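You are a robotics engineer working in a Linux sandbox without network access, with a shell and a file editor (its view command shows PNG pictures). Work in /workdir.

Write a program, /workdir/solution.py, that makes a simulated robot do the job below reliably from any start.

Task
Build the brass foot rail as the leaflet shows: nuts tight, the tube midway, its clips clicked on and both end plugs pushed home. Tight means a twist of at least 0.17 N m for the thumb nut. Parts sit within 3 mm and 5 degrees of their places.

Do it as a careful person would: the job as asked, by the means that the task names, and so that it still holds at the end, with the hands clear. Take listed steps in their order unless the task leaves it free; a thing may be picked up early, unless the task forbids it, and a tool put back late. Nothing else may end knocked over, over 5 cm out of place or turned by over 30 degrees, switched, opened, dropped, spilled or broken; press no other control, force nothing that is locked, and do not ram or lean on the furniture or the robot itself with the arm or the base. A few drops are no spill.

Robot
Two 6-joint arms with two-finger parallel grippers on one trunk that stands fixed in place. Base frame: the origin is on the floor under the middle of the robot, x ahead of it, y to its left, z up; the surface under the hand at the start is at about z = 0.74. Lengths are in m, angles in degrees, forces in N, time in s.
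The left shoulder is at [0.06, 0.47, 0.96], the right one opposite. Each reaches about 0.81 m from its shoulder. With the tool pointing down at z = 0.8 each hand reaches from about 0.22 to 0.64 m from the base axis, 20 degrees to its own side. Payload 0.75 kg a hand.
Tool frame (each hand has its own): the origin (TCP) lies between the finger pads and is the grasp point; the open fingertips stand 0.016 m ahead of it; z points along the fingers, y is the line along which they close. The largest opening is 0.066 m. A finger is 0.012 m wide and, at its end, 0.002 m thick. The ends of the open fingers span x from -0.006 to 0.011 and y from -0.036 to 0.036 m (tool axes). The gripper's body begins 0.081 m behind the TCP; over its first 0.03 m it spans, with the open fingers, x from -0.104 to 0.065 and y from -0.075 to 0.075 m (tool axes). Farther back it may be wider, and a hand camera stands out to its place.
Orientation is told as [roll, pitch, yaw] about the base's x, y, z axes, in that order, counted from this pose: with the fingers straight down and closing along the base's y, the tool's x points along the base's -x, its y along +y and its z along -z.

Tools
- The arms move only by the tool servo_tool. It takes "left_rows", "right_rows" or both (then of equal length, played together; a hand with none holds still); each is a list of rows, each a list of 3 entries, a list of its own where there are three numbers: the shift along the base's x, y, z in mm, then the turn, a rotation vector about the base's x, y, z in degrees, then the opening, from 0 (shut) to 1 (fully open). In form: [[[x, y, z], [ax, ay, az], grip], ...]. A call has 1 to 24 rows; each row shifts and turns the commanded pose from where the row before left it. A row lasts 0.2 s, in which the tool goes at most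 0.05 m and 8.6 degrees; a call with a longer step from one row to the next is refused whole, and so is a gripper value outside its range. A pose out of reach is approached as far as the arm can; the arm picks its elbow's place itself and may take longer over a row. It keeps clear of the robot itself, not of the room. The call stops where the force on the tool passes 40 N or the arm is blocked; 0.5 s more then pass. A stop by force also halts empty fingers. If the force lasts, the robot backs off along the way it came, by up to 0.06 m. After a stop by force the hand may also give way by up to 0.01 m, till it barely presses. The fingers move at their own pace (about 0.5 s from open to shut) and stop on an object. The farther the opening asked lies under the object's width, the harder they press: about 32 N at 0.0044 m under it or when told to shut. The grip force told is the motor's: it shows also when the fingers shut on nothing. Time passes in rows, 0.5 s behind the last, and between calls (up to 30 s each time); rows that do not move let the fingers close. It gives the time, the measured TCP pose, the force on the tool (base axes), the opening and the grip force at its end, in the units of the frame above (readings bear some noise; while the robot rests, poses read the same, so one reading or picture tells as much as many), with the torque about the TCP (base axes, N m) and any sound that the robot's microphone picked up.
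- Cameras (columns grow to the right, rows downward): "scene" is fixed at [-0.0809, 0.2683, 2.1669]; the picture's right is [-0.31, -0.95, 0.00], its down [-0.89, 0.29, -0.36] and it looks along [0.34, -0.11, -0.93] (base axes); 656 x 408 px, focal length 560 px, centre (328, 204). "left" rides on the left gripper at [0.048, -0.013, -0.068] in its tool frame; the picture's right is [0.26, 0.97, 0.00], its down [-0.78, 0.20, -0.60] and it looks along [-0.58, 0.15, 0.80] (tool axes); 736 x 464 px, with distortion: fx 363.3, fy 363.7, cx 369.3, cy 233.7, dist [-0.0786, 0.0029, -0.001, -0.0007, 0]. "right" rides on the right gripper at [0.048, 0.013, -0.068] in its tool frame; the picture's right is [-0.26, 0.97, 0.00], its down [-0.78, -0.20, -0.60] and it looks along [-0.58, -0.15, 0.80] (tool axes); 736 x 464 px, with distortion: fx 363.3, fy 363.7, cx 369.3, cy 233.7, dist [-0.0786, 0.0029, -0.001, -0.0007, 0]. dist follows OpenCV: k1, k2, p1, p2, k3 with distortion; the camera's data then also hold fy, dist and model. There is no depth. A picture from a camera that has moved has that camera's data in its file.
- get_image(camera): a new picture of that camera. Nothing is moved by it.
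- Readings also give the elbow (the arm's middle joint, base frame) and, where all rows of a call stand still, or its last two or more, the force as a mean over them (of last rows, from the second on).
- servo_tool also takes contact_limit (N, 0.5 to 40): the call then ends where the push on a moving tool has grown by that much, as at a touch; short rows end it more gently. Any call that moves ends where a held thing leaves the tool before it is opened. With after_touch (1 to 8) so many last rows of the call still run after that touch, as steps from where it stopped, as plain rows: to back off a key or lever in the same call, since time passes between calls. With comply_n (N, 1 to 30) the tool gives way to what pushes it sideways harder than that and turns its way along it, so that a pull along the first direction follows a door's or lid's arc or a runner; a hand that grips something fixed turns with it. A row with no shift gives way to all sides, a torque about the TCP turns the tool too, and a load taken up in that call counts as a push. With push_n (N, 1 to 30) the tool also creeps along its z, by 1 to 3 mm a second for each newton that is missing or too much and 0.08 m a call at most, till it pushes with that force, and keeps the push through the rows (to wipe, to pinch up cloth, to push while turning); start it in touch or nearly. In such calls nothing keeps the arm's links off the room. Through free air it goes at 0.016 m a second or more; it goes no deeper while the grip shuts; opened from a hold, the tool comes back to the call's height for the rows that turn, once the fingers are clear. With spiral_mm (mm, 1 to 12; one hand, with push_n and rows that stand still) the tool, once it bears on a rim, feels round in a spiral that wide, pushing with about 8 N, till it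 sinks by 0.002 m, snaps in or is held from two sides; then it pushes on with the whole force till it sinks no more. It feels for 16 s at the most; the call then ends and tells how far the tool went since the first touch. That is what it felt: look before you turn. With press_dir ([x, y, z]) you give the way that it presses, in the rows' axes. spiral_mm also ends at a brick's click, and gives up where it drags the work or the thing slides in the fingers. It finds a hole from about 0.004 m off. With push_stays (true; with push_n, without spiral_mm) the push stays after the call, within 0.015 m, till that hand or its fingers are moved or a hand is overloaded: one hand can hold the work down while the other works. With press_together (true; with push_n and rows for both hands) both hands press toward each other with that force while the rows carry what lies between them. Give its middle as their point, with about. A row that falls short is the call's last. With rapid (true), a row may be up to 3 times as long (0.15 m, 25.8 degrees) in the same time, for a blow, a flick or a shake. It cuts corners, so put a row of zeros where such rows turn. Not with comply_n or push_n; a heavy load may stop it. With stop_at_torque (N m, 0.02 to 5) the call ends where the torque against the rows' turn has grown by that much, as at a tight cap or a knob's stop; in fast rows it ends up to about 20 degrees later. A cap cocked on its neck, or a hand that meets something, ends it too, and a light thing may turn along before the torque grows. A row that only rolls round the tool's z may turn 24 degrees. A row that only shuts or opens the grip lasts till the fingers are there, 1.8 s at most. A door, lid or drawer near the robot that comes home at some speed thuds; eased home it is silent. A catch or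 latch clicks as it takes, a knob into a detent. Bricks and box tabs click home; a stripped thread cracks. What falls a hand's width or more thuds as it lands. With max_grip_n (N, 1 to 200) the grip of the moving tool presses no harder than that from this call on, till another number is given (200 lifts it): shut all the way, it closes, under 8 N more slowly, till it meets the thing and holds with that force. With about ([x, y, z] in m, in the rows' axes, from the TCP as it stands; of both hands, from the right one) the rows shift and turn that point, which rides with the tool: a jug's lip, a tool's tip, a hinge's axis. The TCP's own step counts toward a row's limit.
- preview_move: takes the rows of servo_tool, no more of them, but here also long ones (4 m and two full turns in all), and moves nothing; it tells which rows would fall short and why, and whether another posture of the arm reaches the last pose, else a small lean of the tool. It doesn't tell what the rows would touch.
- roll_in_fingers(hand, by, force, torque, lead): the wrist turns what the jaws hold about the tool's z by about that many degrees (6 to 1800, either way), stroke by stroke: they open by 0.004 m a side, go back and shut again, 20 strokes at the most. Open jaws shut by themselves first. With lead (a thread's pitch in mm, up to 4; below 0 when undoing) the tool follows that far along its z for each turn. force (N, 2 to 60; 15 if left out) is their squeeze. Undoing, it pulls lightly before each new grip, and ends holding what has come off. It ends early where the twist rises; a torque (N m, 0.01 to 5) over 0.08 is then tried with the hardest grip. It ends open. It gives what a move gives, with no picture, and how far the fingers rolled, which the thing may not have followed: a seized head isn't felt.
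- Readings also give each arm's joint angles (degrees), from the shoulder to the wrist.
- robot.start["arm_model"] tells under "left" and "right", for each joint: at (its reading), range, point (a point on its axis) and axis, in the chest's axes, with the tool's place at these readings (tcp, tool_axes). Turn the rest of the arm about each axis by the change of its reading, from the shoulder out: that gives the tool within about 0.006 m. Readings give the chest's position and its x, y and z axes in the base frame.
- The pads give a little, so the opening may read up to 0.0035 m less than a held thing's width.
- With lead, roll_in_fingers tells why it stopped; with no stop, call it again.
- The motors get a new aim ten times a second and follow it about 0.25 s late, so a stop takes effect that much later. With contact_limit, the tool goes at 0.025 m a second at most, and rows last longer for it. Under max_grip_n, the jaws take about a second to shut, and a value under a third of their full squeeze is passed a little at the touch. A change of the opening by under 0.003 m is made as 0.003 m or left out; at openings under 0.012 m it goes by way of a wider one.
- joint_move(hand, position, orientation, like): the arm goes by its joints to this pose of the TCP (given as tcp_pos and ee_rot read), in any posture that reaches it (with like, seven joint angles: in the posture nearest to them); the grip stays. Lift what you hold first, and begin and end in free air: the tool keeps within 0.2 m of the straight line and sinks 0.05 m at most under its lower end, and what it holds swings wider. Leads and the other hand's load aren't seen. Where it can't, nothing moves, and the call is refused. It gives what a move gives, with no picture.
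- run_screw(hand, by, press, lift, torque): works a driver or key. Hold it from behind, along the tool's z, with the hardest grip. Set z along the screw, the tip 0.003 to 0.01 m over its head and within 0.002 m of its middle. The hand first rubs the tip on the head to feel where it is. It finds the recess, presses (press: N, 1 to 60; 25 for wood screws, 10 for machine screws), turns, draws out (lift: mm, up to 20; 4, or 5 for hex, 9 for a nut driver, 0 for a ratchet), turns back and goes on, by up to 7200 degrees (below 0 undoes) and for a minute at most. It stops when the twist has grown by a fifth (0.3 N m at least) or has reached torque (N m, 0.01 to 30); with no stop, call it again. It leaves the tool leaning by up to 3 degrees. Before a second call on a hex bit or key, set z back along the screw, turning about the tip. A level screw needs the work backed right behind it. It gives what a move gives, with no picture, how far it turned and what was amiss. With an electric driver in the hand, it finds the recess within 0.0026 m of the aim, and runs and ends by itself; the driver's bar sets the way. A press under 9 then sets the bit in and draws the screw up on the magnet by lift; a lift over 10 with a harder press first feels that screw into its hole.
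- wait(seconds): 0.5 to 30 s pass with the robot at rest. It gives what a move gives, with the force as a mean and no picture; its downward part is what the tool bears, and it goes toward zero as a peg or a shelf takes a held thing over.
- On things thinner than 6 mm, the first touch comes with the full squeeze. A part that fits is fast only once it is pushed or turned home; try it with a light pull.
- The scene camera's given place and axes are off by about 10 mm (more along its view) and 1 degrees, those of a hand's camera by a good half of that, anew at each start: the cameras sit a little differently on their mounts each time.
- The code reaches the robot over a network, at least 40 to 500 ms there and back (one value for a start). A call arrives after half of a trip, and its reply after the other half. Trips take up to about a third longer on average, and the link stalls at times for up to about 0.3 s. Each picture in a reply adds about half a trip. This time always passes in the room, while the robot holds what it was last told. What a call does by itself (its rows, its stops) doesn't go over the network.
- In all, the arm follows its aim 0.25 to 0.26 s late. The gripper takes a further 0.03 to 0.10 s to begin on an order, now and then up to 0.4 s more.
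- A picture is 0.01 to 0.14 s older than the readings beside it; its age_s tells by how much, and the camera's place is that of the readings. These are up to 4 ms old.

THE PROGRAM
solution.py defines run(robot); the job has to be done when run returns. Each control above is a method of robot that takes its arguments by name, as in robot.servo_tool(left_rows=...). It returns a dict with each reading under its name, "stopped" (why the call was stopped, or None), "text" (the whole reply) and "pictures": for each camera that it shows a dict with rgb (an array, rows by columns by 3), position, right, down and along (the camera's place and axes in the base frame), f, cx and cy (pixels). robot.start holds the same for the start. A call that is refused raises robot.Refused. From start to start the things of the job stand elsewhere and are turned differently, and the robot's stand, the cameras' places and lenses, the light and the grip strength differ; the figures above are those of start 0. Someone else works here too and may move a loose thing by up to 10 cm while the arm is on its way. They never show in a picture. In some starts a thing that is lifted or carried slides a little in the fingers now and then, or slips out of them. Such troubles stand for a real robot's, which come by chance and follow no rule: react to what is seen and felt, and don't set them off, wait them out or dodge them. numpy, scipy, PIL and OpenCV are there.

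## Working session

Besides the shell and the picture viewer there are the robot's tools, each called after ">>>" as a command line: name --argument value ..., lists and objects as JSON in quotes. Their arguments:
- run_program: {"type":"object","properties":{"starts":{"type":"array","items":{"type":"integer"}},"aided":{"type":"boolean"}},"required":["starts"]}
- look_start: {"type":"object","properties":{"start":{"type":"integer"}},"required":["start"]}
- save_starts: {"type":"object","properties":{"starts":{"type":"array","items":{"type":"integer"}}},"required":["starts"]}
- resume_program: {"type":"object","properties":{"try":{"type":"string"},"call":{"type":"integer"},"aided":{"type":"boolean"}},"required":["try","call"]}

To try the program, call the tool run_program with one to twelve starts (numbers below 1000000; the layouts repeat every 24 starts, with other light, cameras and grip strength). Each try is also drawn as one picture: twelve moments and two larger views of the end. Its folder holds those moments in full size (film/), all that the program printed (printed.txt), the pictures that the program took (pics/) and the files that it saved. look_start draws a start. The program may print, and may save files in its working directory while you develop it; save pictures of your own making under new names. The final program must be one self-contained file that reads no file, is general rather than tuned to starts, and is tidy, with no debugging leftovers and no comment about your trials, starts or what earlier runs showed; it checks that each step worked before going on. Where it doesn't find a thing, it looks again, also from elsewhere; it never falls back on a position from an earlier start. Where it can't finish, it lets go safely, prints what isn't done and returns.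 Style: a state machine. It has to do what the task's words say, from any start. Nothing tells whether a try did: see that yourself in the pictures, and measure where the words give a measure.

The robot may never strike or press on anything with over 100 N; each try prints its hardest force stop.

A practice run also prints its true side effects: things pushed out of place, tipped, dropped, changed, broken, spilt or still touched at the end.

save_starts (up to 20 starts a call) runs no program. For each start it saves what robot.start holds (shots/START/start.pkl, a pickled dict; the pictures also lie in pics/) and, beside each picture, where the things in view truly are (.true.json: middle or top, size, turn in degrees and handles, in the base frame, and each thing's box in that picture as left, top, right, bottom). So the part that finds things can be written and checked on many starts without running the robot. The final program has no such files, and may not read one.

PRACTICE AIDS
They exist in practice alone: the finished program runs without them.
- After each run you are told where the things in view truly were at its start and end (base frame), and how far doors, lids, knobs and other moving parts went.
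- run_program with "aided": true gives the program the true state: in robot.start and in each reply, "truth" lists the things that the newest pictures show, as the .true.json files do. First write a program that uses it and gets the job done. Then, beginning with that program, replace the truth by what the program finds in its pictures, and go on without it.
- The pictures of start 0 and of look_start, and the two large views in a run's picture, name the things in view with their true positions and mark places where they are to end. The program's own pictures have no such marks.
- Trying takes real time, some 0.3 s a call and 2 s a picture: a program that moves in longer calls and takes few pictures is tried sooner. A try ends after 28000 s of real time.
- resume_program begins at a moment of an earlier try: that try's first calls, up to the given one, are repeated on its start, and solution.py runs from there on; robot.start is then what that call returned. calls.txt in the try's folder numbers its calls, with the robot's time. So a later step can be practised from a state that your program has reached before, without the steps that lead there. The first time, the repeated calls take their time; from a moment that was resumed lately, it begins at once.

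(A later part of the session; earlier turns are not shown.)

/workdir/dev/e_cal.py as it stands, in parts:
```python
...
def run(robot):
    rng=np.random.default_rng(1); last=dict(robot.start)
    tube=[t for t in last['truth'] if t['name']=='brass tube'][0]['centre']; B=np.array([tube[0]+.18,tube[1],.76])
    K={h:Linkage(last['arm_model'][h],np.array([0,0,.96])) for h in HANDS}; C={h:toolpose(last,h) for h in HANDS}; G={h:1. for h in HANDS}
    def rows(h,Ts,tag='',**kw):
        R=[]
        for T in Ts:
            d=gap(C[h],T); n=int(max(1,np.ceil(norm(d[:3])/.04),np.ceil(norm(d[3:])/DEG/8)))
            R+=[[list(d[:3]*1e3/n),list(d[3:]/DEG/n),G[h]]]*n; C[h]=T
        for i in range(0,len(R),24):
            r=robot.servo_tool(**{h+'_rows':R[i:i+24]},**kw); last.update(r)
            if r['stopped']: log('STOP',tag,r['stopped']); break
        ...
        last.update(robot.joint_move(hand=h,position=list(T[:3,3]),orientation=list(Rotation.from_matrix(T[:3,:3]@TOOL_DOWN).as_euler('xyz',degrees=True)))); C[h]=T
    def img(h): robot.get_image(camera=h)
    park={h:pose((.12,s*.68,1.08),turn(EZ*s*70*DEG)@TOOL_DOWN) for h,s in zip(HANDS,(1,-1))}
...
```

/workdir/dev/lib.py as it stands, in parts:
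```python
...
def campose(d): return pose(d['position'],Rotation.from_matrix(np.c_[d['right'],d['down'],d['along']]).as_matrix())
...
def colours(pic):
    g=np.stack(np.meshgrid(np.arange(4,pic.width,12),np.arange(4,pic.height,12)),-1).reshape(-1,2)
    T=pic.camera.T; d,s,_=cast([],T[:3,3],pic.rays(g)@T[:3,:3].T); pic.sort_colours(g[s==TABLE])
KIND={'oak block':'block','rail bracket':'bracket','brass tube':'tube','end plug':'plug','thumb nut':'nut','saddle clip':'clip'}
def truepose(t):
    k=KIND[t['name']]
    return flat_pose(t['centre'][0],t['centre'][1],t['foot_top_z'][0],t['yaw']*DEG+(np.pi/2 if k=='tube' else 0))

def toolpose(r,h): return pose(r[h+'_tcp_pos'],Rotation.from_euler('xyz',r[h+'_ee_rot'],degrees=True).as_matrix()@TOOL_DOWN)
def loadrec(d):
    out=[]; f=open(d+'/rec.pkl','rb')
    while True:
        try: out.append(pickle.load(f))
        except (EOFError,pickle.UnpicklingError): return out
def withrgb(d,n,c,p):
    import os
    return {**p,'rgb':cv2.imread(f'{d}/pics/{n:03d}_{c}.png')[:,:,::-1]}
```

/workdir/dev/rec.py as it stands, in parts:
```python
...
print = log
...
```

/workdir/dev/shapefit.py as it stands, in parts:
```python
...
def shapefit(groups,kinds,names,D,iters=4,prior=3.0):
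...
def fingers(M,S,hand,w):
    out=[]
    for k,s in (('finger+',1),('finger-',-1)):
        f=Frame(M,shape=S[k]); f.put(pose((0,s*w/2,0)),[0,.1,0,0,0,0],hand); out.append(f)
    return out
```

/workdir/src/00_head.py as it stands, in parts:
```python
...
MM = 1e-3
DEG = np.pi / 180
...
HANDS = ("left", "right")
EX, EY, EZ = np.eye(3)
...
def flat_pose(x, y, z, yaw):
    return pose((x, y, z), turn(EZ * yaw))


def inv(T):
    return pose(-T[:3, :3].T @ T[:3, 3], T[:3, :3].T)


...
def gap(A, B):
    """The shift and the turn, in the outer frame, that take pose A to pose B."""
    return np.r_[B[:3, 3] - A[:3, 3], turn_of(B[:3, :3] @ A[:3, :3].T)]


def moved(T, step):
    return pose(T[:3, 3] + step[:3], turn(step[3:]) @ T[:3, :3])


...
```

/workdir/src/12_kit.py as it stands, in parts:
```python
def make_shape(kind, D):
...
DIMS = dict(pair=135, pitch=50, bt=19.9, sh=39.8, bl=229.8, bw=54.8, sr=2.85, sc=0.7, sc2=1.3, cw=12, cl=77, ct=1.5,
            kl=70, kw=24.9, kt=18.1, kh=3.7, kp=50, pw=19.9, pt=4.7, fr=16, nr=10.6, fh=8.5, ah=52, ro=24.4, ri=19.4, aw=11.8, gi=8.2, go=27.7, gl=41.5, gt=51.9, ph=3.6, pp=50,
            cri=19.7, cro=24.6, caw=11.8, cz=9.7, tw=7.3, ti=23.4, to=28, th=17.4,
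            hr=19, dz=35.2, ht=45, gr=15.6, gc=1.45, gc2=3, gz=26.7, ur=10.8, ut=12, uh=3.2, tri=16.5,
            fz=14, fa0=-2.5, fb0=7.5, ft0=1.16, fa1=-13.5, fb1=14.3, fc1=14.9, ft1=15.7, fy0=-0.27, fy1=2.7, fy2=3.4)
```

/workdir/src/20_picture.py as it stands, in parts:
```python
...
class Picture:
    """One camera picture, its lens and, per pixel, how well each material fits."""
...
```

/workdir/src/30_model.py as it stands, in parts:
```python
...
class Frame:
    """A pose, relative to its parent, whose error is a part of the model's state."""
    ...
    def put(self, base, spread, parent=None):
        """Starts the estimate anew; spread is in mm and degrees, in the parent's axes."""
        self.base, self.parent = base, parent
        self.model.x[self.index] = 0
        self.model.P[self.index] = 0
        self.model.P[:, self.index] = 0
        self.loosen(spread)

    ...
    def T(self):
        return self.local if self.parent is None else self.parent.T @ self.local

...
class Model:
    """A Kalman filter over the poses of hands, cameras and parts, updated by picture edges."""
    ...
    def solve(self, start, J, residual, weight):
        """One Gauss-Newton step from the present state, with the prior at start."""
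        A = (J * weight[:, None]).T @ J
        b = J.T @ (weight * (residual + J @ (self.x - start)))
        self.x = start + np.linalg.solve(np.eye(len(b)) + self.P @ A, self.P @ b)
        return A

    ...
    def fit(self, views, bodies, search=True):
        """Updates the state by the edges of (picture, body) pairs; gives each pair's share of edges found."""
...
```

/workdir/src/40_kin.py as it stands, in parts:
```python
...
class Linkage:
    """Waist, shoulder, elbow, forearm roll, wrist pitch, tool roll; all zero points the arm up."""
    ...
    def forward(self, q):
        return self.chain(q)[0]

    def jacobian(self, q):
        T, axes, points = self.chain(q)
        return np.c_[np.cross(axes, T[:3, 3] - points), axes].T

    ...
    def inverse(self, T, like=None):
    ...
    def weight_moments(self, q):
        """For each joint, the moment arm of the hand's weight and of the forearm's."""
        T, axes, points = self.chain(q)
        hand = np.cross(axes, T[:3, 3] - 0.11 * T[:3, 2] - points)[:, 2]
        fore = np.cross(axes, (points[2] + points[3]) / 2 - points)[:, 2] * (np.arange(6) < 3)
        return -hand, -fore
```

View /workdir/start0/pics/000_scene.png

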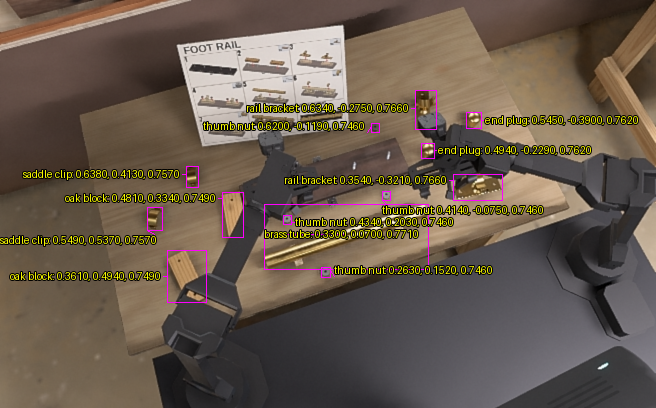

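```bash
cd /workdir; cat dev/shapefit.py dev/t6b.py; cat runs/007_start9/log.txt; ls runs/007_start9/pics | head -30
```

```text
exec(open('/workdir/dev/lib.py').read())
import json
def shapefit(groups,kinds,names,D,iters=4,prior=3.0):
    # groups: functions(S)->(M,views,bodies)
    for it in range(iters):
        S={k:make_shape(k,D) for k in kinds}; dP={}
        for k in kinds:
            for n in names:
                s2=make_shape(k,{**D,n:D[n]+0.004})
                d=(s2.points-S[k].points)/0.004 if s2.points.shape==S[k].points.shape else np.zeros_like(S[k].points)
                d[np.abs(d).max(1)>3e-3]=0; dP[id(S[k]),n]=d
        A=np.eye(len(names))/prior**2; b=np.zeros(len(names)); out=[]; F=[]
        for g in groups:
            M,views,bodies=g(S); P0=M.P.copy(); f=M.fit(views,bodies); out.append((M,views)); F+=f
            if not hasattr(M,'outlines'): continue
            J=[];K=[];r=[];w=[]
            for o in M.outlines:
                p0=o.points; n0=o.now(); cols=[]
                for n in names:
                    o.points=p0+dP[id(o.body.shape),n][o.k]*.01 if (id(o.body.shape),n) in dP else p0
                    cols.append(((o.now()-n0)*o.normal).sum(1)*100)
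                o.points=p0
                off,mer=o.picture.edges_across(o,5); miss=off-((n0-o.pixels)*o.normal).sum(1)[:,None]
                sg=[2.5,1.8,1.2,1,1,1,1,1][it]; like=mer**2*np.exp(-.5*(miss/sg)**2); tot=like.sum(1)
                J.append(o.J);K.append(np.array(cols).T);r.append((like*miss).sum(1)/(tot+1e-9));w.append(tot/(tot+.15)*o.weight)
            J=np.vstack(J);K=np.vstack(K);r=np.concatenate(r);w=np.concatenate(w)
            C=np.linalg.solve(np.eye(len(P0))+P0@((J*w[:,None]).T@J),P0); X=(K*w[:,None]).T@J
            A+=(K*w[:,None]).T@K-X@C@X.T; b+=K.T@(w*r)-X@C@(J.T@(w*r))
        d=np.linalg.solve(A,b)
        for n,x in zip(names,d): D[n]=round(float(D[n]+x),2)
        print(it,'found',round(np.mean(F),3),{n:D[n] for n in names})
    print('sd',dict(zip(names,np.sqrt(np.diag(np.linalg.inv(A))).round(2).tolist())))
    return out
def fingers(M,S,hand,w):
    out=[]
    for k,s in (('finger+',1),('finger-',-1)):
        f=Frame(M,shape=S[k]); f.put(pose((0,s*w/2,0)),[0,.1,0,0,0,0],hand); out.append(f)
    return out
exec(open('/workdir/dev/shapefit.py').read())
L=pickle.load(open('runs/006_start0/log.pkl','rb'))
TR=json.load(open('shots/0/pics/000_scene.true.json'))['things']
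def near(x,y): return min(TR,key=lambda t:np.hypot(t['centre'][0]-x,t['centre'][1]-y))
D=dict(DIMS); FS={k:make_shape(k,D) for k in ('finger+','finger-')}
OFF={'left':([-1,0,-4],[2.8,1.3,-4.2]),'right':([2,0,7],[.5,3.2,-3])}
def grp(i,items):
    def g(S):
        c,tag,r=L[i]; d=r['pictures'][c]; M=Model(); cam=Frame(M); cam.put(moved(campose(d),np.r_[np.array(OFF[c][0])*MM,np.array(OFF[c][1])*DEG]),[6,6,6,1,1,1])
        pic=Picture(d,cam); colours(pic); B=[]
        for it in items:
            if it=='board': b=Frame(M,shape=S['board']); b.put(flat_pose(.51,.072,.74,np.pi/2),[0,2,0,0,0,0])
            else:
                t=near(*it); b=Frame(M,shape=S[KIND[t['name']]]); b.put(truepose(t),[.3,.3,0,0,0,.3])
            B.append(b)
        return M,[(pic,b) for b in B],B
    return g
import io,contextlib
def run(G,kinds,names,n=5):
    f=io.StringIO()
    with contextlib.redirect_stdout(f): out=shapefit(G,kinds,names,D,iters=n)
    print('\n'.join(f.getvalue().split('\n')[-3:-1])); return out
A=(.361,.494);A2=(.481,.334)
N=(.434,.203)
o4=run([grp(i,['board']+e) for i,e in ((5,[N]),(6,[A2]),(7,[A2]),(8,[]),(14,[(.33,.07)]),(15,[(.33,.07)]),(16,[]),(18,[A,A2,N,(.33,.07)]),(26,[A2,N]))],['board','block','nut','tube'],['pair','pitch','bt','sh','bl','bw','sr','sc','sc2'],4)

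def z(i,x,y,w=40,h=56):
    im=cv2.rotate(L[i][2]['pictures'][L[i][0]]['rgb'][:,:,::-1],cv2.ROTATE_180); return cv2.resize(im[max(y-h,0):y+h,x-w:x+w],(320,448),interpolation=cv2.INTER_CUBIC)
grid([z(6,250,308),z(6,480,340),z(12,347,322,55,77),z(4,430,345)],4)
STOP touch stopped in row 2 (left hand): the force on the tool changed by as much as was asked; the commanded pose now lies on the row's line, as far along as the tool got
clock: 173.1
left_tcp_pos: [0.4564, 0.1561, 0.777]
left_ee_rot: [0.2, 0.4, 0.0]
left_wrist_force: [-1.4, 1.3, 0.8]
left_wrist_torque: [0.0, -0.08, -0.01]
left_gripper_width: 0.0
left_grasp_force: 25.4
left_joint angles: [38.3, 44.2, 0.0, 77.4, 0.1, 58.9, 38.3]
left_elbow: [0.2572, 0.3141, 1.1339]
right_tcp_pos: [0.1201, -0.677, 1.0849]
right_ee_rot: [1.1, 0.1, -69.9]
right_wrist_force: [-0.2, 0.9, 0.6]
right_wrist_torque: [0.0, 0.04, 0.0]
right_gripper_width: 0.066
right_grasp_force: 0.0
right_joint angles: [-74.7, -26.8, 0.0, 111.1, 1.1, 96.0, -4.8]
right_elbow: [0.0381, -0.391, 1.2549]
left joints allow a turn about the tool's z of: [210.0, -130.0]
chest position: [-0.0002, -0.0003, 0.9601]
chest axes: [[1.0, 0.0, 0.0], [0.0, 1.0, 0.0], [0.0, 0.0, 1.0]]
stopped in row 2 (left hand): the force on the tool changed by as much as was asked; the commanded pose now lies on the row's line, as far along as the tool got
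0 [0.4564, 0.1561, 0.777] [-1.7, 0.7, 0.5]
0 [0.4564, 0.1561, 0.7771] [-1.0, 0.8, 0.5]
-3 [0.4572, 0.1555, 0.7771] [-2.6, 1.8, 2.1]
-3 [0.4573, 0.1555, 0.7771] [-3.3, 3.7, 6.1]
-3 [0.4574, 0.1555, 0.777] [-4.4, 4.4, 8.2]
-3 [0.4574, 0.1554, 0.777] [-6.9, 4.6, 12.3]
3 [0.4574, 0.1555, 0.777] [-6.1, 3.8, 10.1]
3 [0.4574, 0.1555, 0.777] [-4.7, 3.4, 5.9]
3 [0.4573, 0.1555, 0.777] [1.4, -0.8, 1.9]
3 [0.4572, 0.1555, 0.777] [2.5, -0.7, -1.7]
3 [0.4558, 0.1566, 0.777] [0.7, -0.5, -2.1]
3 [0.4554, 0.1569, 0.7771] [6.2, -5.5, -3.3]
3 [0.454, 0.1582, 0.7772] [4.1, -1.2, -4.6]
3 [0.4533, 0.1586, 0.7788] [2.0, -1.1, -4.3]
3 [0.4534, 0.1585, 0.7821] [1.7, -2.7, -4.8]
clock: 187.8
left_tcp_pos: [0.4583, 0.1549, 0.777]
left_ee_rot: [-0.1, 0.0, 0.0]
left_wrist_force: [-7.8, 5.7, 9.7]
left_mean force: [-1.22, 0.83, 1.47]
left_wrist_torque: [0.09, 0.14, 0.02]
left_gripper_width: 0.0
left_grasp_force: 26.0
left_joint angles: [38.3, 44.2, 0.0, 77.3, 0.2, 58.5, 38.2]
left_elbow: [0.2579, 0.314, 1.1341]
right_tcp_pos: [0.1201, -0.677, 1.0849]
right_ee_rot: [1.1, 0.1, -69.9]
right_wrist_force: [-1.0, -0.1, 0.4]
right_mean force: [-0.13, 0.19, -0.08]
right_wrist_torque: [0.0, 0.01, 0.03]
right_gripper_width: 0.066
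right_grasp_force: 0.0
right_joint angles: [-74.7, -26.8, 0.0, 111.1, 1.1, 96.0, -4.8]
right_elbow: [0.0381, -0.391, 1.2549]
left joints allow a turn about the tool's z of: [210.0, -130.0]
chest position: [-0.0004, -0.0003, 0.9601]
chest axes: [[1.0, 0.0, 0.0002], [0.0, 1.0, 0.0], [-0.0002, 0.0, 1.0]]
0 [0.4583, 0.1549, 0.777] [-7.5, 6.6, 10.6]
3 [0.4583, 0.1549, 0.777] [-3.8, 2.5, 7.2]
3 [0.4582, 0.1549, 0.777] [-1.8, 2.3, 3.3]
3 [0.4578, 0.1552, 0.777] [0.0, 0.2, -1.8]
3 [0.4562, 0.1563, 0.7771] [0.9, -0.9, -0.3]
3 [0.4552, 0.1572, 0.7772] [0.1, -0.7, -2.2]
3 [0.4539, 0.1583, 0.7772] [1.1, -0.7, -3.6]
000_left.json
000_left.png
000_right.json
000_right.png
000_scene.json
000_scene.png
004_scene.json
004_scene.png
007_left.json
007_left.png
010_left.json
010_left.png
012_left.json
012_left.png
014_left.json
014_left.png
017_left.json
017_left.png
019_left.json
019_left.png
026_left.json
026_left.png
028_left.json
028_left.png
031_left.json
031_left.png
037_left.json
037_left.png
040_left.json
040_left.png
```

```bash
cd /workdir; cat > dev/t7.py <<'EOF'
exec(open('/workdir/dev/shapefit.py').read())
S={k:make_shape(k,DIMS) for k in ('board','block','nut','tube','bracket','clip','plug','finger+','finger-')}
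out={}
for st in (9,2,6):
    d=f'runs/007_start{st}'; R=loadrec(d); start=R[0][2]
    tube=[t for t in start['truth'] if t['name']=='brass tube'][0]
    print(st,tube)
    n=0; last=dict(start); items=[]; note=None; tr={}
    for name,a,r in R[1:]:
        if name=='note': note=a; continue
        n+=1
        if name=='get_image':
            c=a['camera']
            for t in r.get('truth',[]): tr[tuple(t['centre'])]=t
            if c!='scene': items.append((n,c,note,dict(last),r['pictures'][c]))
        else: last.update(r)
    for h in HANDS:
        it=[i for i in items if i[1]==h]
        mount=inv(toolpose(it[0][3],h))@campose(it[0][4])
        M=Model(); hand=Frame(M); cam=Frame(M); cam.put(mount,[5,5,5,.6,.6,.6],hand)
        hand.put(toolpose(it[0][3],h),[0]*6); V=[];B=[]
        for n,c,note,r,p in it[:3]:
            pic=Picture(withrgb(d,n,c,p),cam); colours(pic); F=fingers(M,S,hand,r[h+'_gripper_width']); V+=[(pic,f) for f in F]
            f=M.fit(V[-2:],F); 
            print(h,n,np.round(f,2),M.x[cam.index]/np.repeat([MM,DEG],3))
        true_mount=cam.local
        off=np.zeros(6); rows=[]; ims=[]
        for n,c,note,r,p in it[3:]:
            M=Model(); hand=Frame(M); cam=Frame(M); cam.put(true_mount,[0]*6,hand); T=toolpose(r,h)
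            hand.put(moved(T,off),[10,10,10,3,3,3])
            b=Frame(M,shape=S['board']); b.put(flat_pose(tube['centre'][0]+.18,tube['centre'][1],.74,np.pi/2),[0]*6)
            tb=Frame(M,shape=S['tube']); tb.put(truepose(tube),[1,8,.3,0,0,.3])
            F=fingers(M,S,hand,r[h+'_gripper_width'])
            pic=Picture(withrgb(d,n,c,p),cam); colours(pic)
            f=M.fit([(pic,b)],[b,tb]+F)
            g=gap(T,hand.T)
            if f[0]>.4: off=.5*off+.5*g
            sd=np.sqrt(np.diag(M.P)[hand.index])/np.repeat([MM,DEG],3)
            q=np.delete(np.array(r[h+'_joint angles']),2)*DEG
            rows.append(dict(n=n,tag=note['tag'],cmd=note['cmd'],read=T,true=hand.T,P=M.P[np.ix_(hand.index,hand.index)],found=f[0],q=q,force=r[h+'_wrist_force']))
            if st==9: print(n,note['tag'],round(f[0],2),g/np.repeat([MM,DEG],3),sd)
        out[st,h]=dict(rows=rows,mount=true_mount,read_mount=mount,arm=start['arm_model'][h],items=[(n,note['tag']) for n,c,note,r,p in it])
pickle.dump(out,open('dev/cal.pkl','wb'))
EOF
time python3 dev/t7.py > dev/t7.out; grep -v small dev/t7.out | head -80
```

```text
9 {'name': 'brass tube', 'centre': [0.28, 0.02, 0.771], 'size': [0.038, 0.038, 0.44], 'yaw': 180.0, 'tilt': 90, 'foot_top_z': [0.752, 0.79]}[ WARN:0@0.781] global loadsave.cpp:275 findDecoder imread_('runs/007_start9/pics/006_left.png'): can't open/read file: check file path/integrity
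Traceback (most recent call last):
  File "/workdir/dev/t7.py", line 23, in <module>
    pic=Picture(withrgb(d,n,c,p),cam); colours(pic); F=fingers(M,S,hand,r[h+'_gripper_width']); V+=[(pic,f) for f in F]
                ~~~~~~~^^^^^^^^^
  File "<string>", line 40, in withrgb
TypeError: 'NoneType' object is not subscriptable

real	0m0.964s
user	0m1.092s
sys	0m0.043s
```

```bash
cd /workdir; head -30 runs/007_start9/calls.txt | cut -c1-150; ls runs/007_start9/pics/*.png | wc -l; grep -c get_image runs/007_start9/calls.txt; ls runs/007_start9/pics/*.png | tr '\n' ' ' | sed 's#runs/007_start9/pics/##g'; cat runs/007_start9/pics/007_left.json; ls runs/007_start9
```

```text
1 4.2 s servo_tool
2 8.6 s servo_tool
3 8.7 s get_image
4 11.2 s joint_move
5 12.7 s servo_tool
6 12.8 s get_image
7 14.5 s servo_tool
8 14.6 s get_image
9 16.3 s servo_tool
10 16.4 s get_image
11 18.9 s servo_tool
12 19.0 s get_image
13 20.7 s servo_tool
14 20.8 s get_image
15 23.9 s servo_tool
16 24.0 s get_image
17 26.9 s servo_tool
18 27.8 s servo_tool
19 31.4 s wait
20 34.4 s servo_tool
21 34.5 s get_image
22 37.4 s servo_tool
23 37.5 s get_image
24 40.0 s servo_tool
25 40.1 s get_image
26 43.0 s servo_tool
27 43.9 s servo_tool
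28 47.5 s wait
29 51.5 s servo_tool
30 51.6 s get_image
126
123
000_left.png 000_right.png 000_scene.png 004_scene.png 007_left.png 010_left.png 012_left.png 014_left.png 017_left.png 019_left.png 026_left.png 028_left.png 031_left.png 037_left.png 040_left.png 042_left.png 044_left.png 046_left.png 048_left.png 051_left.png 053_left.png 055_left.png 057_left.png 059_left.png 062_left.png 064_left.png 066_left.png 068_left.png 075_left.png 077_left.png 080_left.png 086_left.png 088_left.png 090_left.png 093_left.png 095_left.png 097_left.png 099_left.png 101_left.png 104_left.png 106_left.png 108_left.png 110_left.png 112_left.png 115_left.png 117_left.png 124_left.png 126_left.png 129_left.png 135_left.png 137_left.png 140_left.png 142_left.png 144_left.png 146_left.png 148_left.png 150_left.png 152_left.png 154_left.png 157_left.png 159_left.png 161_left.png 163_left.png 165_left.png 171_left.png 206_right.png 208_right.png 210_right.png 212_right.png 214_right.png 217_right.png 222_right.png 225_right.png 227_right.png 233_right.png 235_right.png 237_right.png 239_right.png 241_right.png 243_right.png 245_right.png 247_right.png 249_right.png 251_right.png 253_right.png 255_right.png 258_right.png 260_right.png 262_right.png 268_right.png 270_right.png 272_right.png 278_right.png 280_right.png 282_right.png 284_right.png 286_right.png 288_right.png 290_right.png 292_right.png 294_right.png 296_right.png 298_right.png 300_right.png 303_right.png 305_right.png 307_right.png 312_right.png 314_right.png 317_right.png 322_right.png 324_right.png 326_right.png 328_right.png 331_right.png 333_right.png 335_right.png 337_right.png 339_right.png 341_right.png 343_right.png 345_right.png 347_right.png 349_right.png 351_right.png 357_right.png {"position": [0.3294, 0.4097, 1.0233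], "right": [-0.2461, 0.9666, 0.0717], "down": [0.9094, 0.2048, 0.3618], "along": [0.3351, 0.1543, -0.9295], "f": 363.3, "cx": 369.3, "cy": 233.7, "fy": 363.7, "dist": [-0.0786, 0.0029, -0.001, -0.0007, 0], "model": "radial", "age_s": 0.136}calls.txt
film
film.png
log.txt
pics
printed.txt
rec.pkl
solution.py
```

```bash
cd /workdir; cat >> dev/lib.py <<'EOF'
def loadrec(d):
    import os
    out=[]; f=open(d+'/rec.pkl','rb'); files={c:sorted(glob.glob(f'{d}/pics/*_{c}.png'),key=lambda s:int(os.path.basename(s).split('_')[0])) for c in ('left','right','scene')}; k={c:0 for c in files}
    while True:
        try: e=pickle.load(f)
        except (EOFError,pickle.UnpicklingError): return out
        for c,p in e[2].get('pictures',{}).items():
            p['file']=files[c][k[c]] if k[c]<len(files[c]) else None; k[c]+=1
        out.append(e)
def withrgb(p): return {**p,'rgb':cv2.imread(p['file'])[:,:,::-1]}
EOF
sed -i 's/withrgb(d,n,c,p)/withrgb(p)/' dev/t7.py
time python3 dev/t7.py > dev/t7.out; grep -v small dev/t7.out | head -80
```

```text
9 {'name': 'brass tube', 'centre': [0.28, 0.02, 0.771], 'size': [0.038, 0.038, 0.44], 'yaw': 180.0, 'tilt': 90, 'foot_top_z': [0.752, 0.79]}
left 6 [0.74 0.59] [ 1.52  3.37 -0.9   0.29 -0.51 -0.34]
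left 8 [0.75 0.61] [ 1.43  3.36 -0.75  0.28 -0.5  -0.35]
left 10 [0.74 0.48] [ 1.33  3.34 -0.69  0.27 -0.46 -0.37]
12 big 0.68 [-6.83 -3.11 -4.72 -4.28 -1.46  6.44] [0.33 0.48 0.67 0.2  0.22 0.13]
14 big 0.67 [-5.23 -3.78 -3.13 -3.26 -1.11  6.95] [0.35 0.38 0.38 0.14 0.2  0.07]
16 big 0.7 [-3.24 -5.52 -1.04 -3.19 -0.71  7.35] [0.45 0.42 0.33 0.14 0.2  0.09]
21 big 0.05 [-1.7  -1.07  1.94 -2.25  1.04  7.3 ] [2.21 1.46 1.22 0.49 0.94 0.22]
23 big 0.73 [-2.6  -5.78  0.85 -3.67  0.51  7.61] [0.91 1.   0.54 0.29 0.26 0.13]
25 big 0.75 [-1.08 -2.69  1.42 -1.07  1.32  7.87] [0.83 0.59 0.52 0.17 0.26 0.07]
30 big 0.73 [-6.47 -2.36 -3.83 -4.6  -1.55  6.22] [0.54 0.56 0.54 0.17 0.22 0.09]
56 big 0.73 [-5.56 -2.87 -3.42 -4.55 -1.98  5.91] [0.98 0.82 0.61 0.22 0.3  0.07]
58 big 0.65 [ 0.52 -0.04  2.07 -3.03  0.46  8.36] [0.51 0.64 0.46 0.12 0.22 0.06]
63 big 0.69 [-2.45 -3.79  1.3  -0.2   0.96  7.44] [0.9  0.51 0.43 0.12 0.28 0.05]
65 big 0.66 [-1.22 -4.66  2.92 -0.65  1.52  7.43] [1.12 0.97 0.4  0.24 0.33 0.08]
67 big 0.72 [-3.82 -2.9   1.07 -2.88  0.03  8.22] [0.38 0.48 0.65 0.19 0.2  0.12]
72 big 0.61 [-2.21 -1.55  0.45  0.04  0.04  7.87] [0.82 0.4  0.65 0.14 0.29 0.07]
74 big 0.64 [-2.46 -2.61 -1.06 -1.47 -1.37  7.42] [0.69 0.42 0.53 0.12 0.25 0.05]
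100 big 0.12 [-0.4  -1.67  1.84 -1.32  1.41  8.24] [1.24 0.74 0.69 0.26 0.54 0.12]
105 big 0.63 [-1.12 -2.09  1.12 -1.73 -0.19  7.88] [0.61 0.56 0.54 0.13 0.23 0.06]
107 big 0.66 [-0.84 -1.69  1.9  -0.77  1.2   8.32] [0.63 0.43 0.56 0.17 0.27 0.09]
109 big 0.73 [-3.57 -5.06 -2.12 -4.11 -0.93  7.37] [0.32 0.24 0.3  0.13 0.18 0.09]
114 big 0.7 [-1.76 -4.93  0.18 -3.03 -0.76  7.7 ] [0.38 0.35 0.29 0.14 0.19 0.09]
116 big 0.1 [-1.97 -3.27  1.25 -2.02  1.11  7.63] [1.8  2.21 1.27 0.9  0.79 0.15]
118 big 0.73 [-3.54 -5.06 -2.   -3.24 -0.97  7.22] [0.46 0.46 0.33 0.15 0.2  0.09]
147 big 0.74 [-4.25 -3.78  2.69 -5.37  2.08  6.96] [0.48 0.92 0.91 0.23 0.26 0.21]
right 178 [0.73 0.63] [ 5.16  1.44 -6.76 -0.66 -0.16  0.02]
right 180 [0.76 0.58] [ 5.07  1.16 -6.71 -0.78 -0.12 -0.04]
right 182 [0.78 0.54] [ 5.02  0.94 -6.71 -0.88 -0.1  -0.1 ]
184 big 0.76 [ 1.61 -1.19 -1.92 -2.52 -1.11  0.27] [0.29 0.27 0.42 0.08 0.18 0.07]
186 big 0.69 [ 1.92 -1.92  0.19 -2.38 -1.43 -0.18] [0.37 0.43 0.41 0.15 0.21 0.09]
188 big 0.73 [-0.25 -0.19 -4.42 -2.29 -0.4   0.57] [0.68 0.54 0.66 0.12 0.26 0.07]
193 big 0.73 [ 1.29  0.17 -3.9  -2.   -0.41 -0.04] [0.74 0.62 0.38 0.18 0.28 0.08]
195 big 0.75 [-2.68 -1.32 -4.52 -2.72  0.13  1.2 ] [0.47 0.33 0.46 0.18 0.28 0.05]
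197 big 0.72 [-0.78  0.01 -4.65 -1.97 -0.34  0.5 ] [0.63 0.49 0.27 0.15 0.26 0.07]
202 big 0.63 [ 1.03  0.61 -4.17 -1.65 -0.11  0.9 ] [0.46 0.4  0.44 0.15 0.24 0.09]
228 big 0.75 [ 2.07 -1.47 -0.17 -2.55 -1.47 -0.38] [0.67 0.7  0.78 0.18 0.28 0.14]
230 big 0.74 [ 2.72  0.05 -1.34 -1.81 -0.34  0.08] [0.58 0.59 0.88 0.17 0.31 0.13]
235 big 0.75 [-3.9   1.94 -4.73 -2.18  0.61  1.39] [0.48 0.39 0.38 0.17 0.23 0.08]
237 big 0.73 [ 1.09 -0.82 -2.84 -2.59  0.33  0.53] [0.66 0.69 0.57 0.26 0.29 0.11]
239 big 0.71 [ 0.96  0.48 -3.46 -1.7  -0.33  0.64] [0.62 0.49 0.49 0.16 0.27 0.09]
244 big 0.71 [-1.8   2.71 -3.66 -1.17 -0.03  1.54] [0.51 0.48 0.42 0.22 0.27 0.11]
246 big 0.69 [-1.36 -0.68 -5.09 -2.62 -0.22  0.88] [0.47 0.36 0.34 0.1  0.22 0.05]
272 big 0.75 [ 1.26 -1.99 -1.55 -2.84 -0.54  0.5 ] [0.56 0.4  0.7  0.14 0.3  0.11]
277 big 0.73 [ 1.5  -2.25  0.27 -2.69 -2.1  -0.1 ] [1.04 0.89 0.75 0.23 0.31 0.08]
279 big 0.7 [ 1.77 -2.59 -2.99 -2.89 -1.55  0.13] [0.5  0.41 0.37 0.11 0.22 0.06]
281 big 0.67 [ 2.17 -0.45 -1.02 -2.22 -1.34  0.39] [0.41 0.35 0.72 0.1  0.22 0.09]
286 big 0.72 [ 1.76  0.81 -1.05 -1.61 -0.36  0.55] [0.63 0.83 1.11 0.2  0.31 0.18]
288 big 0.7 [-0.59  0.43 -3.37 -2.13 -0.17  0.81] [0.43 0.49 0.51 0.12 0.2  0.09]
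290 big 0.74 [-0.45 -0.36 -3.77 -2.46 -0.8  -0.13] [0.85 0.71 0.47 0.18 0.28 0.08]
319 big 0.75 [-0.01 -1.64 -4.7  -2.95 -0.41  0.31] [0.39 0.34 0.23 0.12 0.2  0.04]
2 {'name': 'brass tube', 'centre': [0.33, 0.07, 0.771], 'size': [0.038, 0.038, 0.44], 'yaw': 180.0, 'tilt': 90, 'foot_top_z': [0.752, 0.79]}
left 6 [0.77 0.67] [ 3.04  1.93 -3.67  0.14 -0.75 -0.14]
left 8 [0.74 0.58] [ 2.9   1.98 -3.57  0.17 -0.71 -0.14]
left 10 [0.75 0.61] [ 2.82  2.08 -3.52  0.21 -0.67 -0.12]
right 178 [0.57 0.73] [ 5.58 -1.32  1.8   0.33 -0.47 -0.04]
right 180 [0.59 0.66] [ 5.47 -1.43  1.92  0.27 -0.45 -0.05]
right 182 [0.77 0.51] [ 5.37 -1.53  1.93  0.22 -0.41 -0.07]
6 {'name': 'brass tube', 'centre': [0.38, 0.02, 0.771], 'size': [0.038, 0.038, 0.44], 'yaw': -180.0, 'tilt': 90, 'foot_top_z': [0.752, 0.79]}
left 6 [0.82 0.53] [-3.53 -1.11 -1.46  0.53 -0.73  0.18]
left 8 [0.82 0.41] [-3.6  -1.22 -1.27  0.47 -0.75  0.13]
left 10 [0.68 0.45] [-3.68 -1.16 -1.25  0.5  -0.71  0.14]
right 178 [0.63 0.79] [ 4.1   1.16 -3.24 -0.04 -0.7   0.69]
right 180 [0.59 0.76] [ 3.99  1.15 -3.16 -0.04 -0.66  0.7 ]
right 182 [0.66 0.65] [ 3.95  1.   -3.18 -0.12 -0.64  0.65]
real	0m37.049s
user	1m11.655s
sys	0m0.479s
```

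```bash
cd /workdir; cat > dev/t8.py <<'EOF'
exec(open('/workdir/dev/lib.py').read())
C=pickle.load(open('dev/cal.pkl','rb')); U=np.repeat([MM,DEG],3)
def feats(K,r,which):
    q=r['q']; J=K.jacobian(q); T=r['read']; mh,mf=K.weight_moments(q); cols=[];names=[];sd=[]
    def add(n,c,s): names.append(n);cols.append(c);sd.append(s)
    for j in range(6): add(f'o{j}',J[:,j]*DEG,4)
    add('by',np.r_[EY,0,0,0]*MM,8); add('bx',np.r_[EX,0,0,0]*MM,.5)
    if 'g' in which:
        for j in (1,2,3,4): add(f'g{j}',J[:,j]*DEG*(mh[j]+.3*mf[j])/(.4 if j<3 else .09),1.5)
    if 'base' in which:
        for i in range(3): add(f'bp{i}',np.eye(6)[i]*MM,3)
        for i in range(2): add(f'br{i}',np.r_[np.cross(np.eye(3)[i],T[:3,3]-K.shoulder),np.eye(3)[i]]*DEG,.5)
    if 'tool' in which:
        for i in range(3): add(f'tp{i}',np.r_[T[:3,i],0,0,0]*MM,2)
        for i in range(2): add(f'tr{i}',np.r_[0,0,0,T[:3,i]]*DEG,.5)
    if 's' in which:
        for j in range(6): add(f's{j}',J[:,j]*DEG*q[j],1)
    if 'cyc' in which:
        for j in range(6):
            add(f'c{j}',J[:,j]*DEG*np.cos(q[j]),.5);add(f'n{j}',J[:,j]*DEG*np.sin(q[j]),.5)
    if 'cyc2' in which:
        for j in range(6):
            add(f'cc{j}',J[:,j]*DEG*np.cos(2*q[j]),.5);add(f'nn{j}',J[:,j]*DEG*np.sin(2*q[j]),.5)
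    if 'b' in which:
        for j in range(6): add(f'b{j}',J[:,j]*DEG*r['dir'][j],.5)
    if 'sg' in which:
        for j in (3,4): add(f'sg{j}',J[:,j]*DEG*np.tanh(mh[j]/.01),.5)
    return np.array(cols).T,names,np.array(sd)
def fit(key,which,show=False):
    c=C[key]; K=Linkage(c['arm'],np.array([0,0,.96])); rows=c['rows']; prev=None
    for r in rows:
        r['q']=K.inverse(r['read'],r['q'])
        if prev is None: r['dir']=np.zeros(6)
        else:
            dq=r['q']-prev['q']; r['dir']=np.where(np.abs(dq)>.5*DEG,np.sign(dq),prev['dir'])
        prev=r
    rows=[r for r in rows if r['found']>.5]
    F=[feats(K,r,which) for r in rows]; names,sd=F[0][1:]; A=np.diag(1/sd**2); b=0; Y=[];W=[]
    for r in rows: Y.append(gap(r['read'],r['true'])); W.append(np.linalg.inv(r['P']+np.diag((U*[.2,.2,.2,.03,.03,.03])**2)))
    x=np.zeros(len(sd))
    for it in range(3):
        A=np.diag(1/sd**2); b=0
        for f,y,w,r in zip(F,Y,W,rows):
            dq=x[:6]*DEG; y=y-(gap(r['read'],K.forward(r['q']+dq))-f[0][:,:6]@x[:6]); r['y']=y
            A=A+f[0].T@w@f[0]; b=b+f[0].T@w@y
        x=np.linalg.solve(A,b)
    res=np.array([r['y']-f[0]@x for f,r in zip(F,rows)]); chi=np.mean([e@w@e for e,w in zip(res,W)])
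    print(key,which,len(rows),'chi',round(chi,2),'rms',res.std(0)/U)
    if show: print('   ',' '.join(f'{n}={v:.2f}' for n,v in zip(names,x)))
    return res,rows
if __name__=='__main__':
  for which in ([],['tool'],['tool','g'],['tool','base'],['tool','s'],['tool','b'],['tool','cyc'],['tool','cyc2'],['tool','g','b'],['tool','g','b','sg']):
    for key in C: fit(key,which,which in (['tool'],['tool','g','b']))
EOF
python3 dev/t8.py
```

```text
(9, 'left') [] 55 chi 187.71 rms [1.24 1.55 0.46 0.59 0.41 0.32]
(9, 'right') [] 58 chi 63.2 rms [0.89 0.73 0.42 0.38 0.29 0.11]
(2, 'left') [] 58 chi 131.89 rms [0.91 1.5  0.6  0.58 0.47 0.12]
(2, 'right') [] 58 chi 45.6 rms [0.59 0.76 0.73 0.19 0.46 0.1 ]
(6, 'left') [] 58 chi 93.12 rms [1.09 1.08 0.89 0.32 0.46 0.16]
(6, 'right') [] 58 chi 82.73 rms [1.1  0.87 0.66 0.44 0.45 0.16]
(9, 'left') ['tool'] 55 chi 95.61 rms [1.16 1.27 0.79 0.32 0.42 0.35]
    o0=1.01 o1=1.35 o2=-1.93 o3=-2.20 o4=-0.98 o5=-6.01 by=1.48 bx=-9.59 tp0=1.96 tp1=-1.09 tp2=-2.35 tr0=-0.12 tr1=0.47
(9, 'right') ['tool'] 58 chi 5.42 rms [0.6  0.35 0.4  0.08 0.2  0.05]
    o0=0.39 o1=0.11 o2=0.26 o3=-2.15 o4=0.53 o5=0.66 by=2.84 bx=2.10 tp0=1.60 tp1=0.71 tp2=0.56 tr0=0.42 tr1=0.54
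(2, 'left') ['tool'] 58 chi 7.46 rms [0.39 0.49 0.59 0.15 0.17 0.08]
    o0=1.11 o1=0.22 o2=-0.39 o3=-3.02 o4=3.15 o5=3.39 by=2.23 bx=6.90 tp0=1.45 tp1=-0.11 tp2=1.09 tr0=-0.08 tr1=0.72
(2, 'right') ['tool'] 58 chi 8.93 rms [0.56 0.48 0.72 0.08 0.28 0.06]
    o0=-0.15 o1=0.11 o2=-0.37 o3=2.20 o4=-3.05 o5=-2.35 by=-5.36 bx=-9.34 tp0=1.48 tp1=0.63 tp2=0.77 tr0=0.22 tr1=0.41
(6, 'left') ['tool'] 58 chi 22.63 rms [0.93 0.67 0.97 0.16 0.35 0.1 ]
    o0=-1.74 o1=0.81 o2=-1.25 o3=3.83 o4=-1.65 o5=-1.38 by=2.27 bx=-9.40 tp0=1.37 tp1=-1.04 tp2=1.55 tr0=-0.28 tr1=0.68
(6, 'right') ['tool'] 58 chi 17.07 rms [0.49 0.4  0.75 0.14 0.16 0.08]
    o0=-0.56 o1=-0.11 o2=0.04 o3=1.55 o4=1.50 o5=-0.06 by=-1.14 bx=3.52 tp0=0.78 tp1=0.08 tp2=2.31 tr0=0.24 tr1=0.67
(9, 'left') ['tool', 'g'] 55 chi 71.24 rms [1.6  0.93 1.06 0.31 0.49 0.33]
(9, 'right') ['tool', 'g'] 58 chi 4.41 rms [0.56 0.38 0.41 0.09 0.2  0.05]
(2, 'left') ['tool', 'g'] 58 chi 6.99 rms [0.38 0.47 0.61 0.14 0.16 0.08]
(2, 'right') ['tool', 'g'] 58 chi 7.86 rms [0.6  0.63 0.72 0.11 0.28 0.05]
(6, 'left') ['tool', 'g'] 58 chi 22.09 rms [0.86 0.76 0.92 0.2  0.35 0.1 ]
(6, 'right') ['tool', 'g'] 58 chi 16.69 rms [0.48 0.41 0.79 0.13 0.16 0.07]
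(9, 'left') ['tool', 'base'] 55 chi 69.01 rms [0.89 1.63 0.69 0.35 0.38 0.43]
(9, 'right') ['tool', 'base'] 58 chi 3.07 rms [0.48 0.26 0.43 0.07 0.19 0.05]
(2, 'left') ['tool', 'base'] 58 chi 5.76 rms [0.44 0.45 0.55 0.11 0.16 0.08]
(2, 'right') ['tool', 'base'] 58 chi 3.93 rms [0.44 0.33 0.57 0.07 0.2  0.05]
(6, 'left') ['tool', 'base'] 58 chi 19.2 rms [0.7  0.62 0.97 0.18 0.33 0.1 ]
(6, 'right') ['tool', 'base'] 58 chi 15.84 rms [0.48 0.45 0.78 0.12 0.17 0.07]
(9, 'left') ['tool', 's'] 55 chi 14.25 rms [0.65 0.41 0.43 0.16 0.23 0.07]
(9, 'right') ['tool', 's'] 58 chi 4.8 rms [0.56 0.4  0.41 0.09 0.2  0.05]
(2, 'left') ['tool', 's'] 58 chi 6.42 rms [0.37 0.49 0.58 0.17 0.16 0.09]
(2, 'right') ['tool', 's'] 58 chi 8.08 rms [0.58 0.62 0.75 0.12 0.28 0.06]
(6, 'left') ['tool', 's'] 58 chi 21.35 rms [0.82 0.77 0.88 0.21 0.35 0.11]
(6, 'right') ['tool', 's'] 58 chi 15.53 rms [0.45 0.49 0.68 0.13 0.16 0.08]
(9, 'left') ['tool', 'b'] 55 chi 83.09 rms [1.13 1.2  0.79 0.29 0.4  0.34]
(9, 'right') ['tool', 'b'] 58 chi 5.33 rms [0.59 0.35 0.4  0.09 0.2  0.05]
(2, 'left') ['tool', 'b'] 58 chi 7.01 rms [0.39 0.52 0.57 0.16 0.16 0.08]
(2, 'right') ['tool', 'b'] 58 chi 8.62 rms [0.55 0.5  0.69 0.08 0.28 0.06]
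(6, 'left') ['tool', 'b'] 58 chi 21.62 rms [0.92 0.68 0.99 0.16 0.36 0.1 ]
(6, 'right') ['tool', 'b'] 58 chi 16.61 rms [0.49 0.4  0.75 0.14 0.16 0.08]
(9, 'left') ['tool', 'cyc'] 55 chi 7.33 rms [0.29 0.53 0.4  0.18 0.13 0.08]
(9, 'right') ['tool', 'cyc'] 58 chi 4.49 rms [0.58 0.38 0.41 0.09 0.21 0.05]
(2, 'left') ['tool', 'cyc'] 58 chi 6.28 rms [0.38 0.52 0.57 0.18 0.16 0.09]
(2, 'right') ['tool', 'cyc'] 58 chi 7.48 rms [0.56 0.62 0.78 0.13 0.28 0.06]
(6, 'left') ['tool', 'cyc'] 58 chi 20.46 rms [0.8  0.8  0.87 0.22 0.36 0.11]
(6, 'right') ['tool', 'cyc'] 58 chi 15.11 rms [0.45 0.48 0.65 0.13 0.16 0.08]
(9, 'left') ['tool', 'cyc2'] 55 chi 12.18 rms [0.47 0.75 0.49 0.18 0.17 0.12]
(9, 'right') ['tool', 'cyc2'] 58 chi 4.49 rms [0.58 0.38 0.41 0.1  0.21 0.05]
(2, 'left') ['tool', 'cyc2'] 58 chi 6.3 rms [0.38 0.52 0.57 0.18 0.16 0.09]
(2, 'right') ['tool', 'cyc2'] 58 chi 7.59 rms [0.57 0.63 0.79 0.13 0.29 0.06]
(6, 'left') ['tool', 'cyc2'] 58 chi 20.41 rms [0.81 0.79 0.87 0.21 0.36 0.11]
(6, 'right') ['tool', 'cyc2'] 58 chi 14.99 rms [0.47 0.49 0.63 0.13 0.17 0.08]
(9, 'left') ['tool', 'g', 'b'] 55 chi 62.52 rms [1.51 0.94 1.02 0.29 0.48 0.3 ]
    o0=0.34 o1=2.93 o2=1.55 o3=-2.17 o4=-0.58 o5=-6.81 by=8.23 bx=-9.85 g1=-0.53 g2=-6.06 g3=-0.56 g4=1.37 tp0=1.71 tp1=-1.58 tp2=-1.53 tr0=-0.06 tr1=0.36 b0=0.05 b1=0.01 b2=-0.05 b3=-0.01 b4=-0.07 b5=0.15
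(9, 'right') ['tool', 'g', 'b'] 58 chi 4.34 rms [0.55 0.37 0.4  0.09 0.19 0.05]
    o0=0.26 o1=0.61 o2=-0.77 o3=-2.17 o4=0.52 o5=0.54 by=2.85 bx=0.59 g1=-0.27 g2=1.01 g3=-0.07 g4=0.13 tp0=1.64 tp1=0.88 tp2=0.80 tr0=0.47 tr1=0.57 b0=-0.00 b1=-0.00 b2=0.00 b3=0.01 b4=0.01 b5=-0.01
(2, 'left') ['tool', 'g', 'b'] 58 chi 6.43 rms [0.38 0.48 0.59 0.14 0.16 0.08]
    o0=1.18 o1=-0.02 o2=0.16 o3=-3.00 o4=3.28 o5=3.46 by=2.02 bx=6.23 g1=0.16 g2=-0.87 g3=0.15 g4=0.53 tp0=1.39 tp1=-0.18 tp2=1.88 tr0=-0.09 tr1=0.74 b0=0.02 b1=-0.00 b2=0.02 b3=0.01 b4=0.00 b5=0.04
(2, 'right') ['tool', 'g', 'b'] 58 chi 7.57 rms [0.59 0.62 0.7  0.11 0.28 0.05]
    o0=0.04 o1=-0.55 o2=0.87 o3=2.20 o4=-2.98 o5=-2.17 by=-5.46 bx=-6.84 g1=0.17 g2=-0.92 g3=0.65 g4=-0.34 tp0=1.49 tp1=0.55 tp2=1.78 tr0=0.26 tr1=0.31 b0=0.01 b1=0.01 b2=-0.00 b3=0.02 b4=0.01 b5=-0.01
(6, 'left') ['tool', 'g', 'b'] 58 chi 21.05 rms [0.83 0.79 0.97 0.21 0.36 0.11]
    o0=-1.92 o1=-0.35 o2=-0.22 o3=3.92 o4=-1.82 o5=-1.59 by=2.45 bx=-6.90 g1=0.30 g2=-0.28 g3=0.63 g4=-0.22 tp0=1.17 tp1=-0.92 tp2=3.66 tr0=-0.23 tr1=0.75 b0=0.02 b1=0.03 b2=0.02 b3=0.04 b4=0.01 b5=-0.03
(6, 'right') ['tool', 'g', 'b'] 58 chi 16.01 rms [0.49 0.41 0.82 0.13 0.15 0.07]
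    o0=-0.62 o1=-0.04 o2=0.63 o3=1.55 o4=1.56 o5=-0.12 by=-0.63 bx=3.13 g1=-0.05 g2=-0.79 g3=0.26 g4=0.33 tp0=0.92 tp1=-0.06 tp2=2.84 tr0=0.22 tr1=0.61 b0=0.01 b1=0.03 b2=0.02 b3=0.02 b4=0.01 b5=0.01
(9, 'left') ['tool', 'g', 'b', 'sg'] 55 chi 57.34 rms [1.49 0.91 0.94 0.28 0.48 0.29]
(9, 'right') ['tool', 'g', 'b', 'sg'] 58 chi 4.32 rms [0.55 0.38 0.4  0.09 0.19 0.05]
(2, 'left') ['tool', 'g', 'b', 'sg'] 58 chi 6.42 rms [0.38 0.47 0.59 0.14 0.16 0.08]
(2, 'right') ['tool', 'g', 'b', 'sg'] 58 chi 7.61 rms [0.6  0.62 0.7  0.11 0.28 0.05]
(6, 'left') ['tool', 'g', 'b', 'sg'] 58 chi 20.41 rms [0.84 0.79 0.96 0.21 0.35 0.11]
(6, 'right') ['tool', 'g', 'b', 'sg'] 58 chi 15.61 rms [0.47 0.39 0.77 0.13 0.15 0.07]
```

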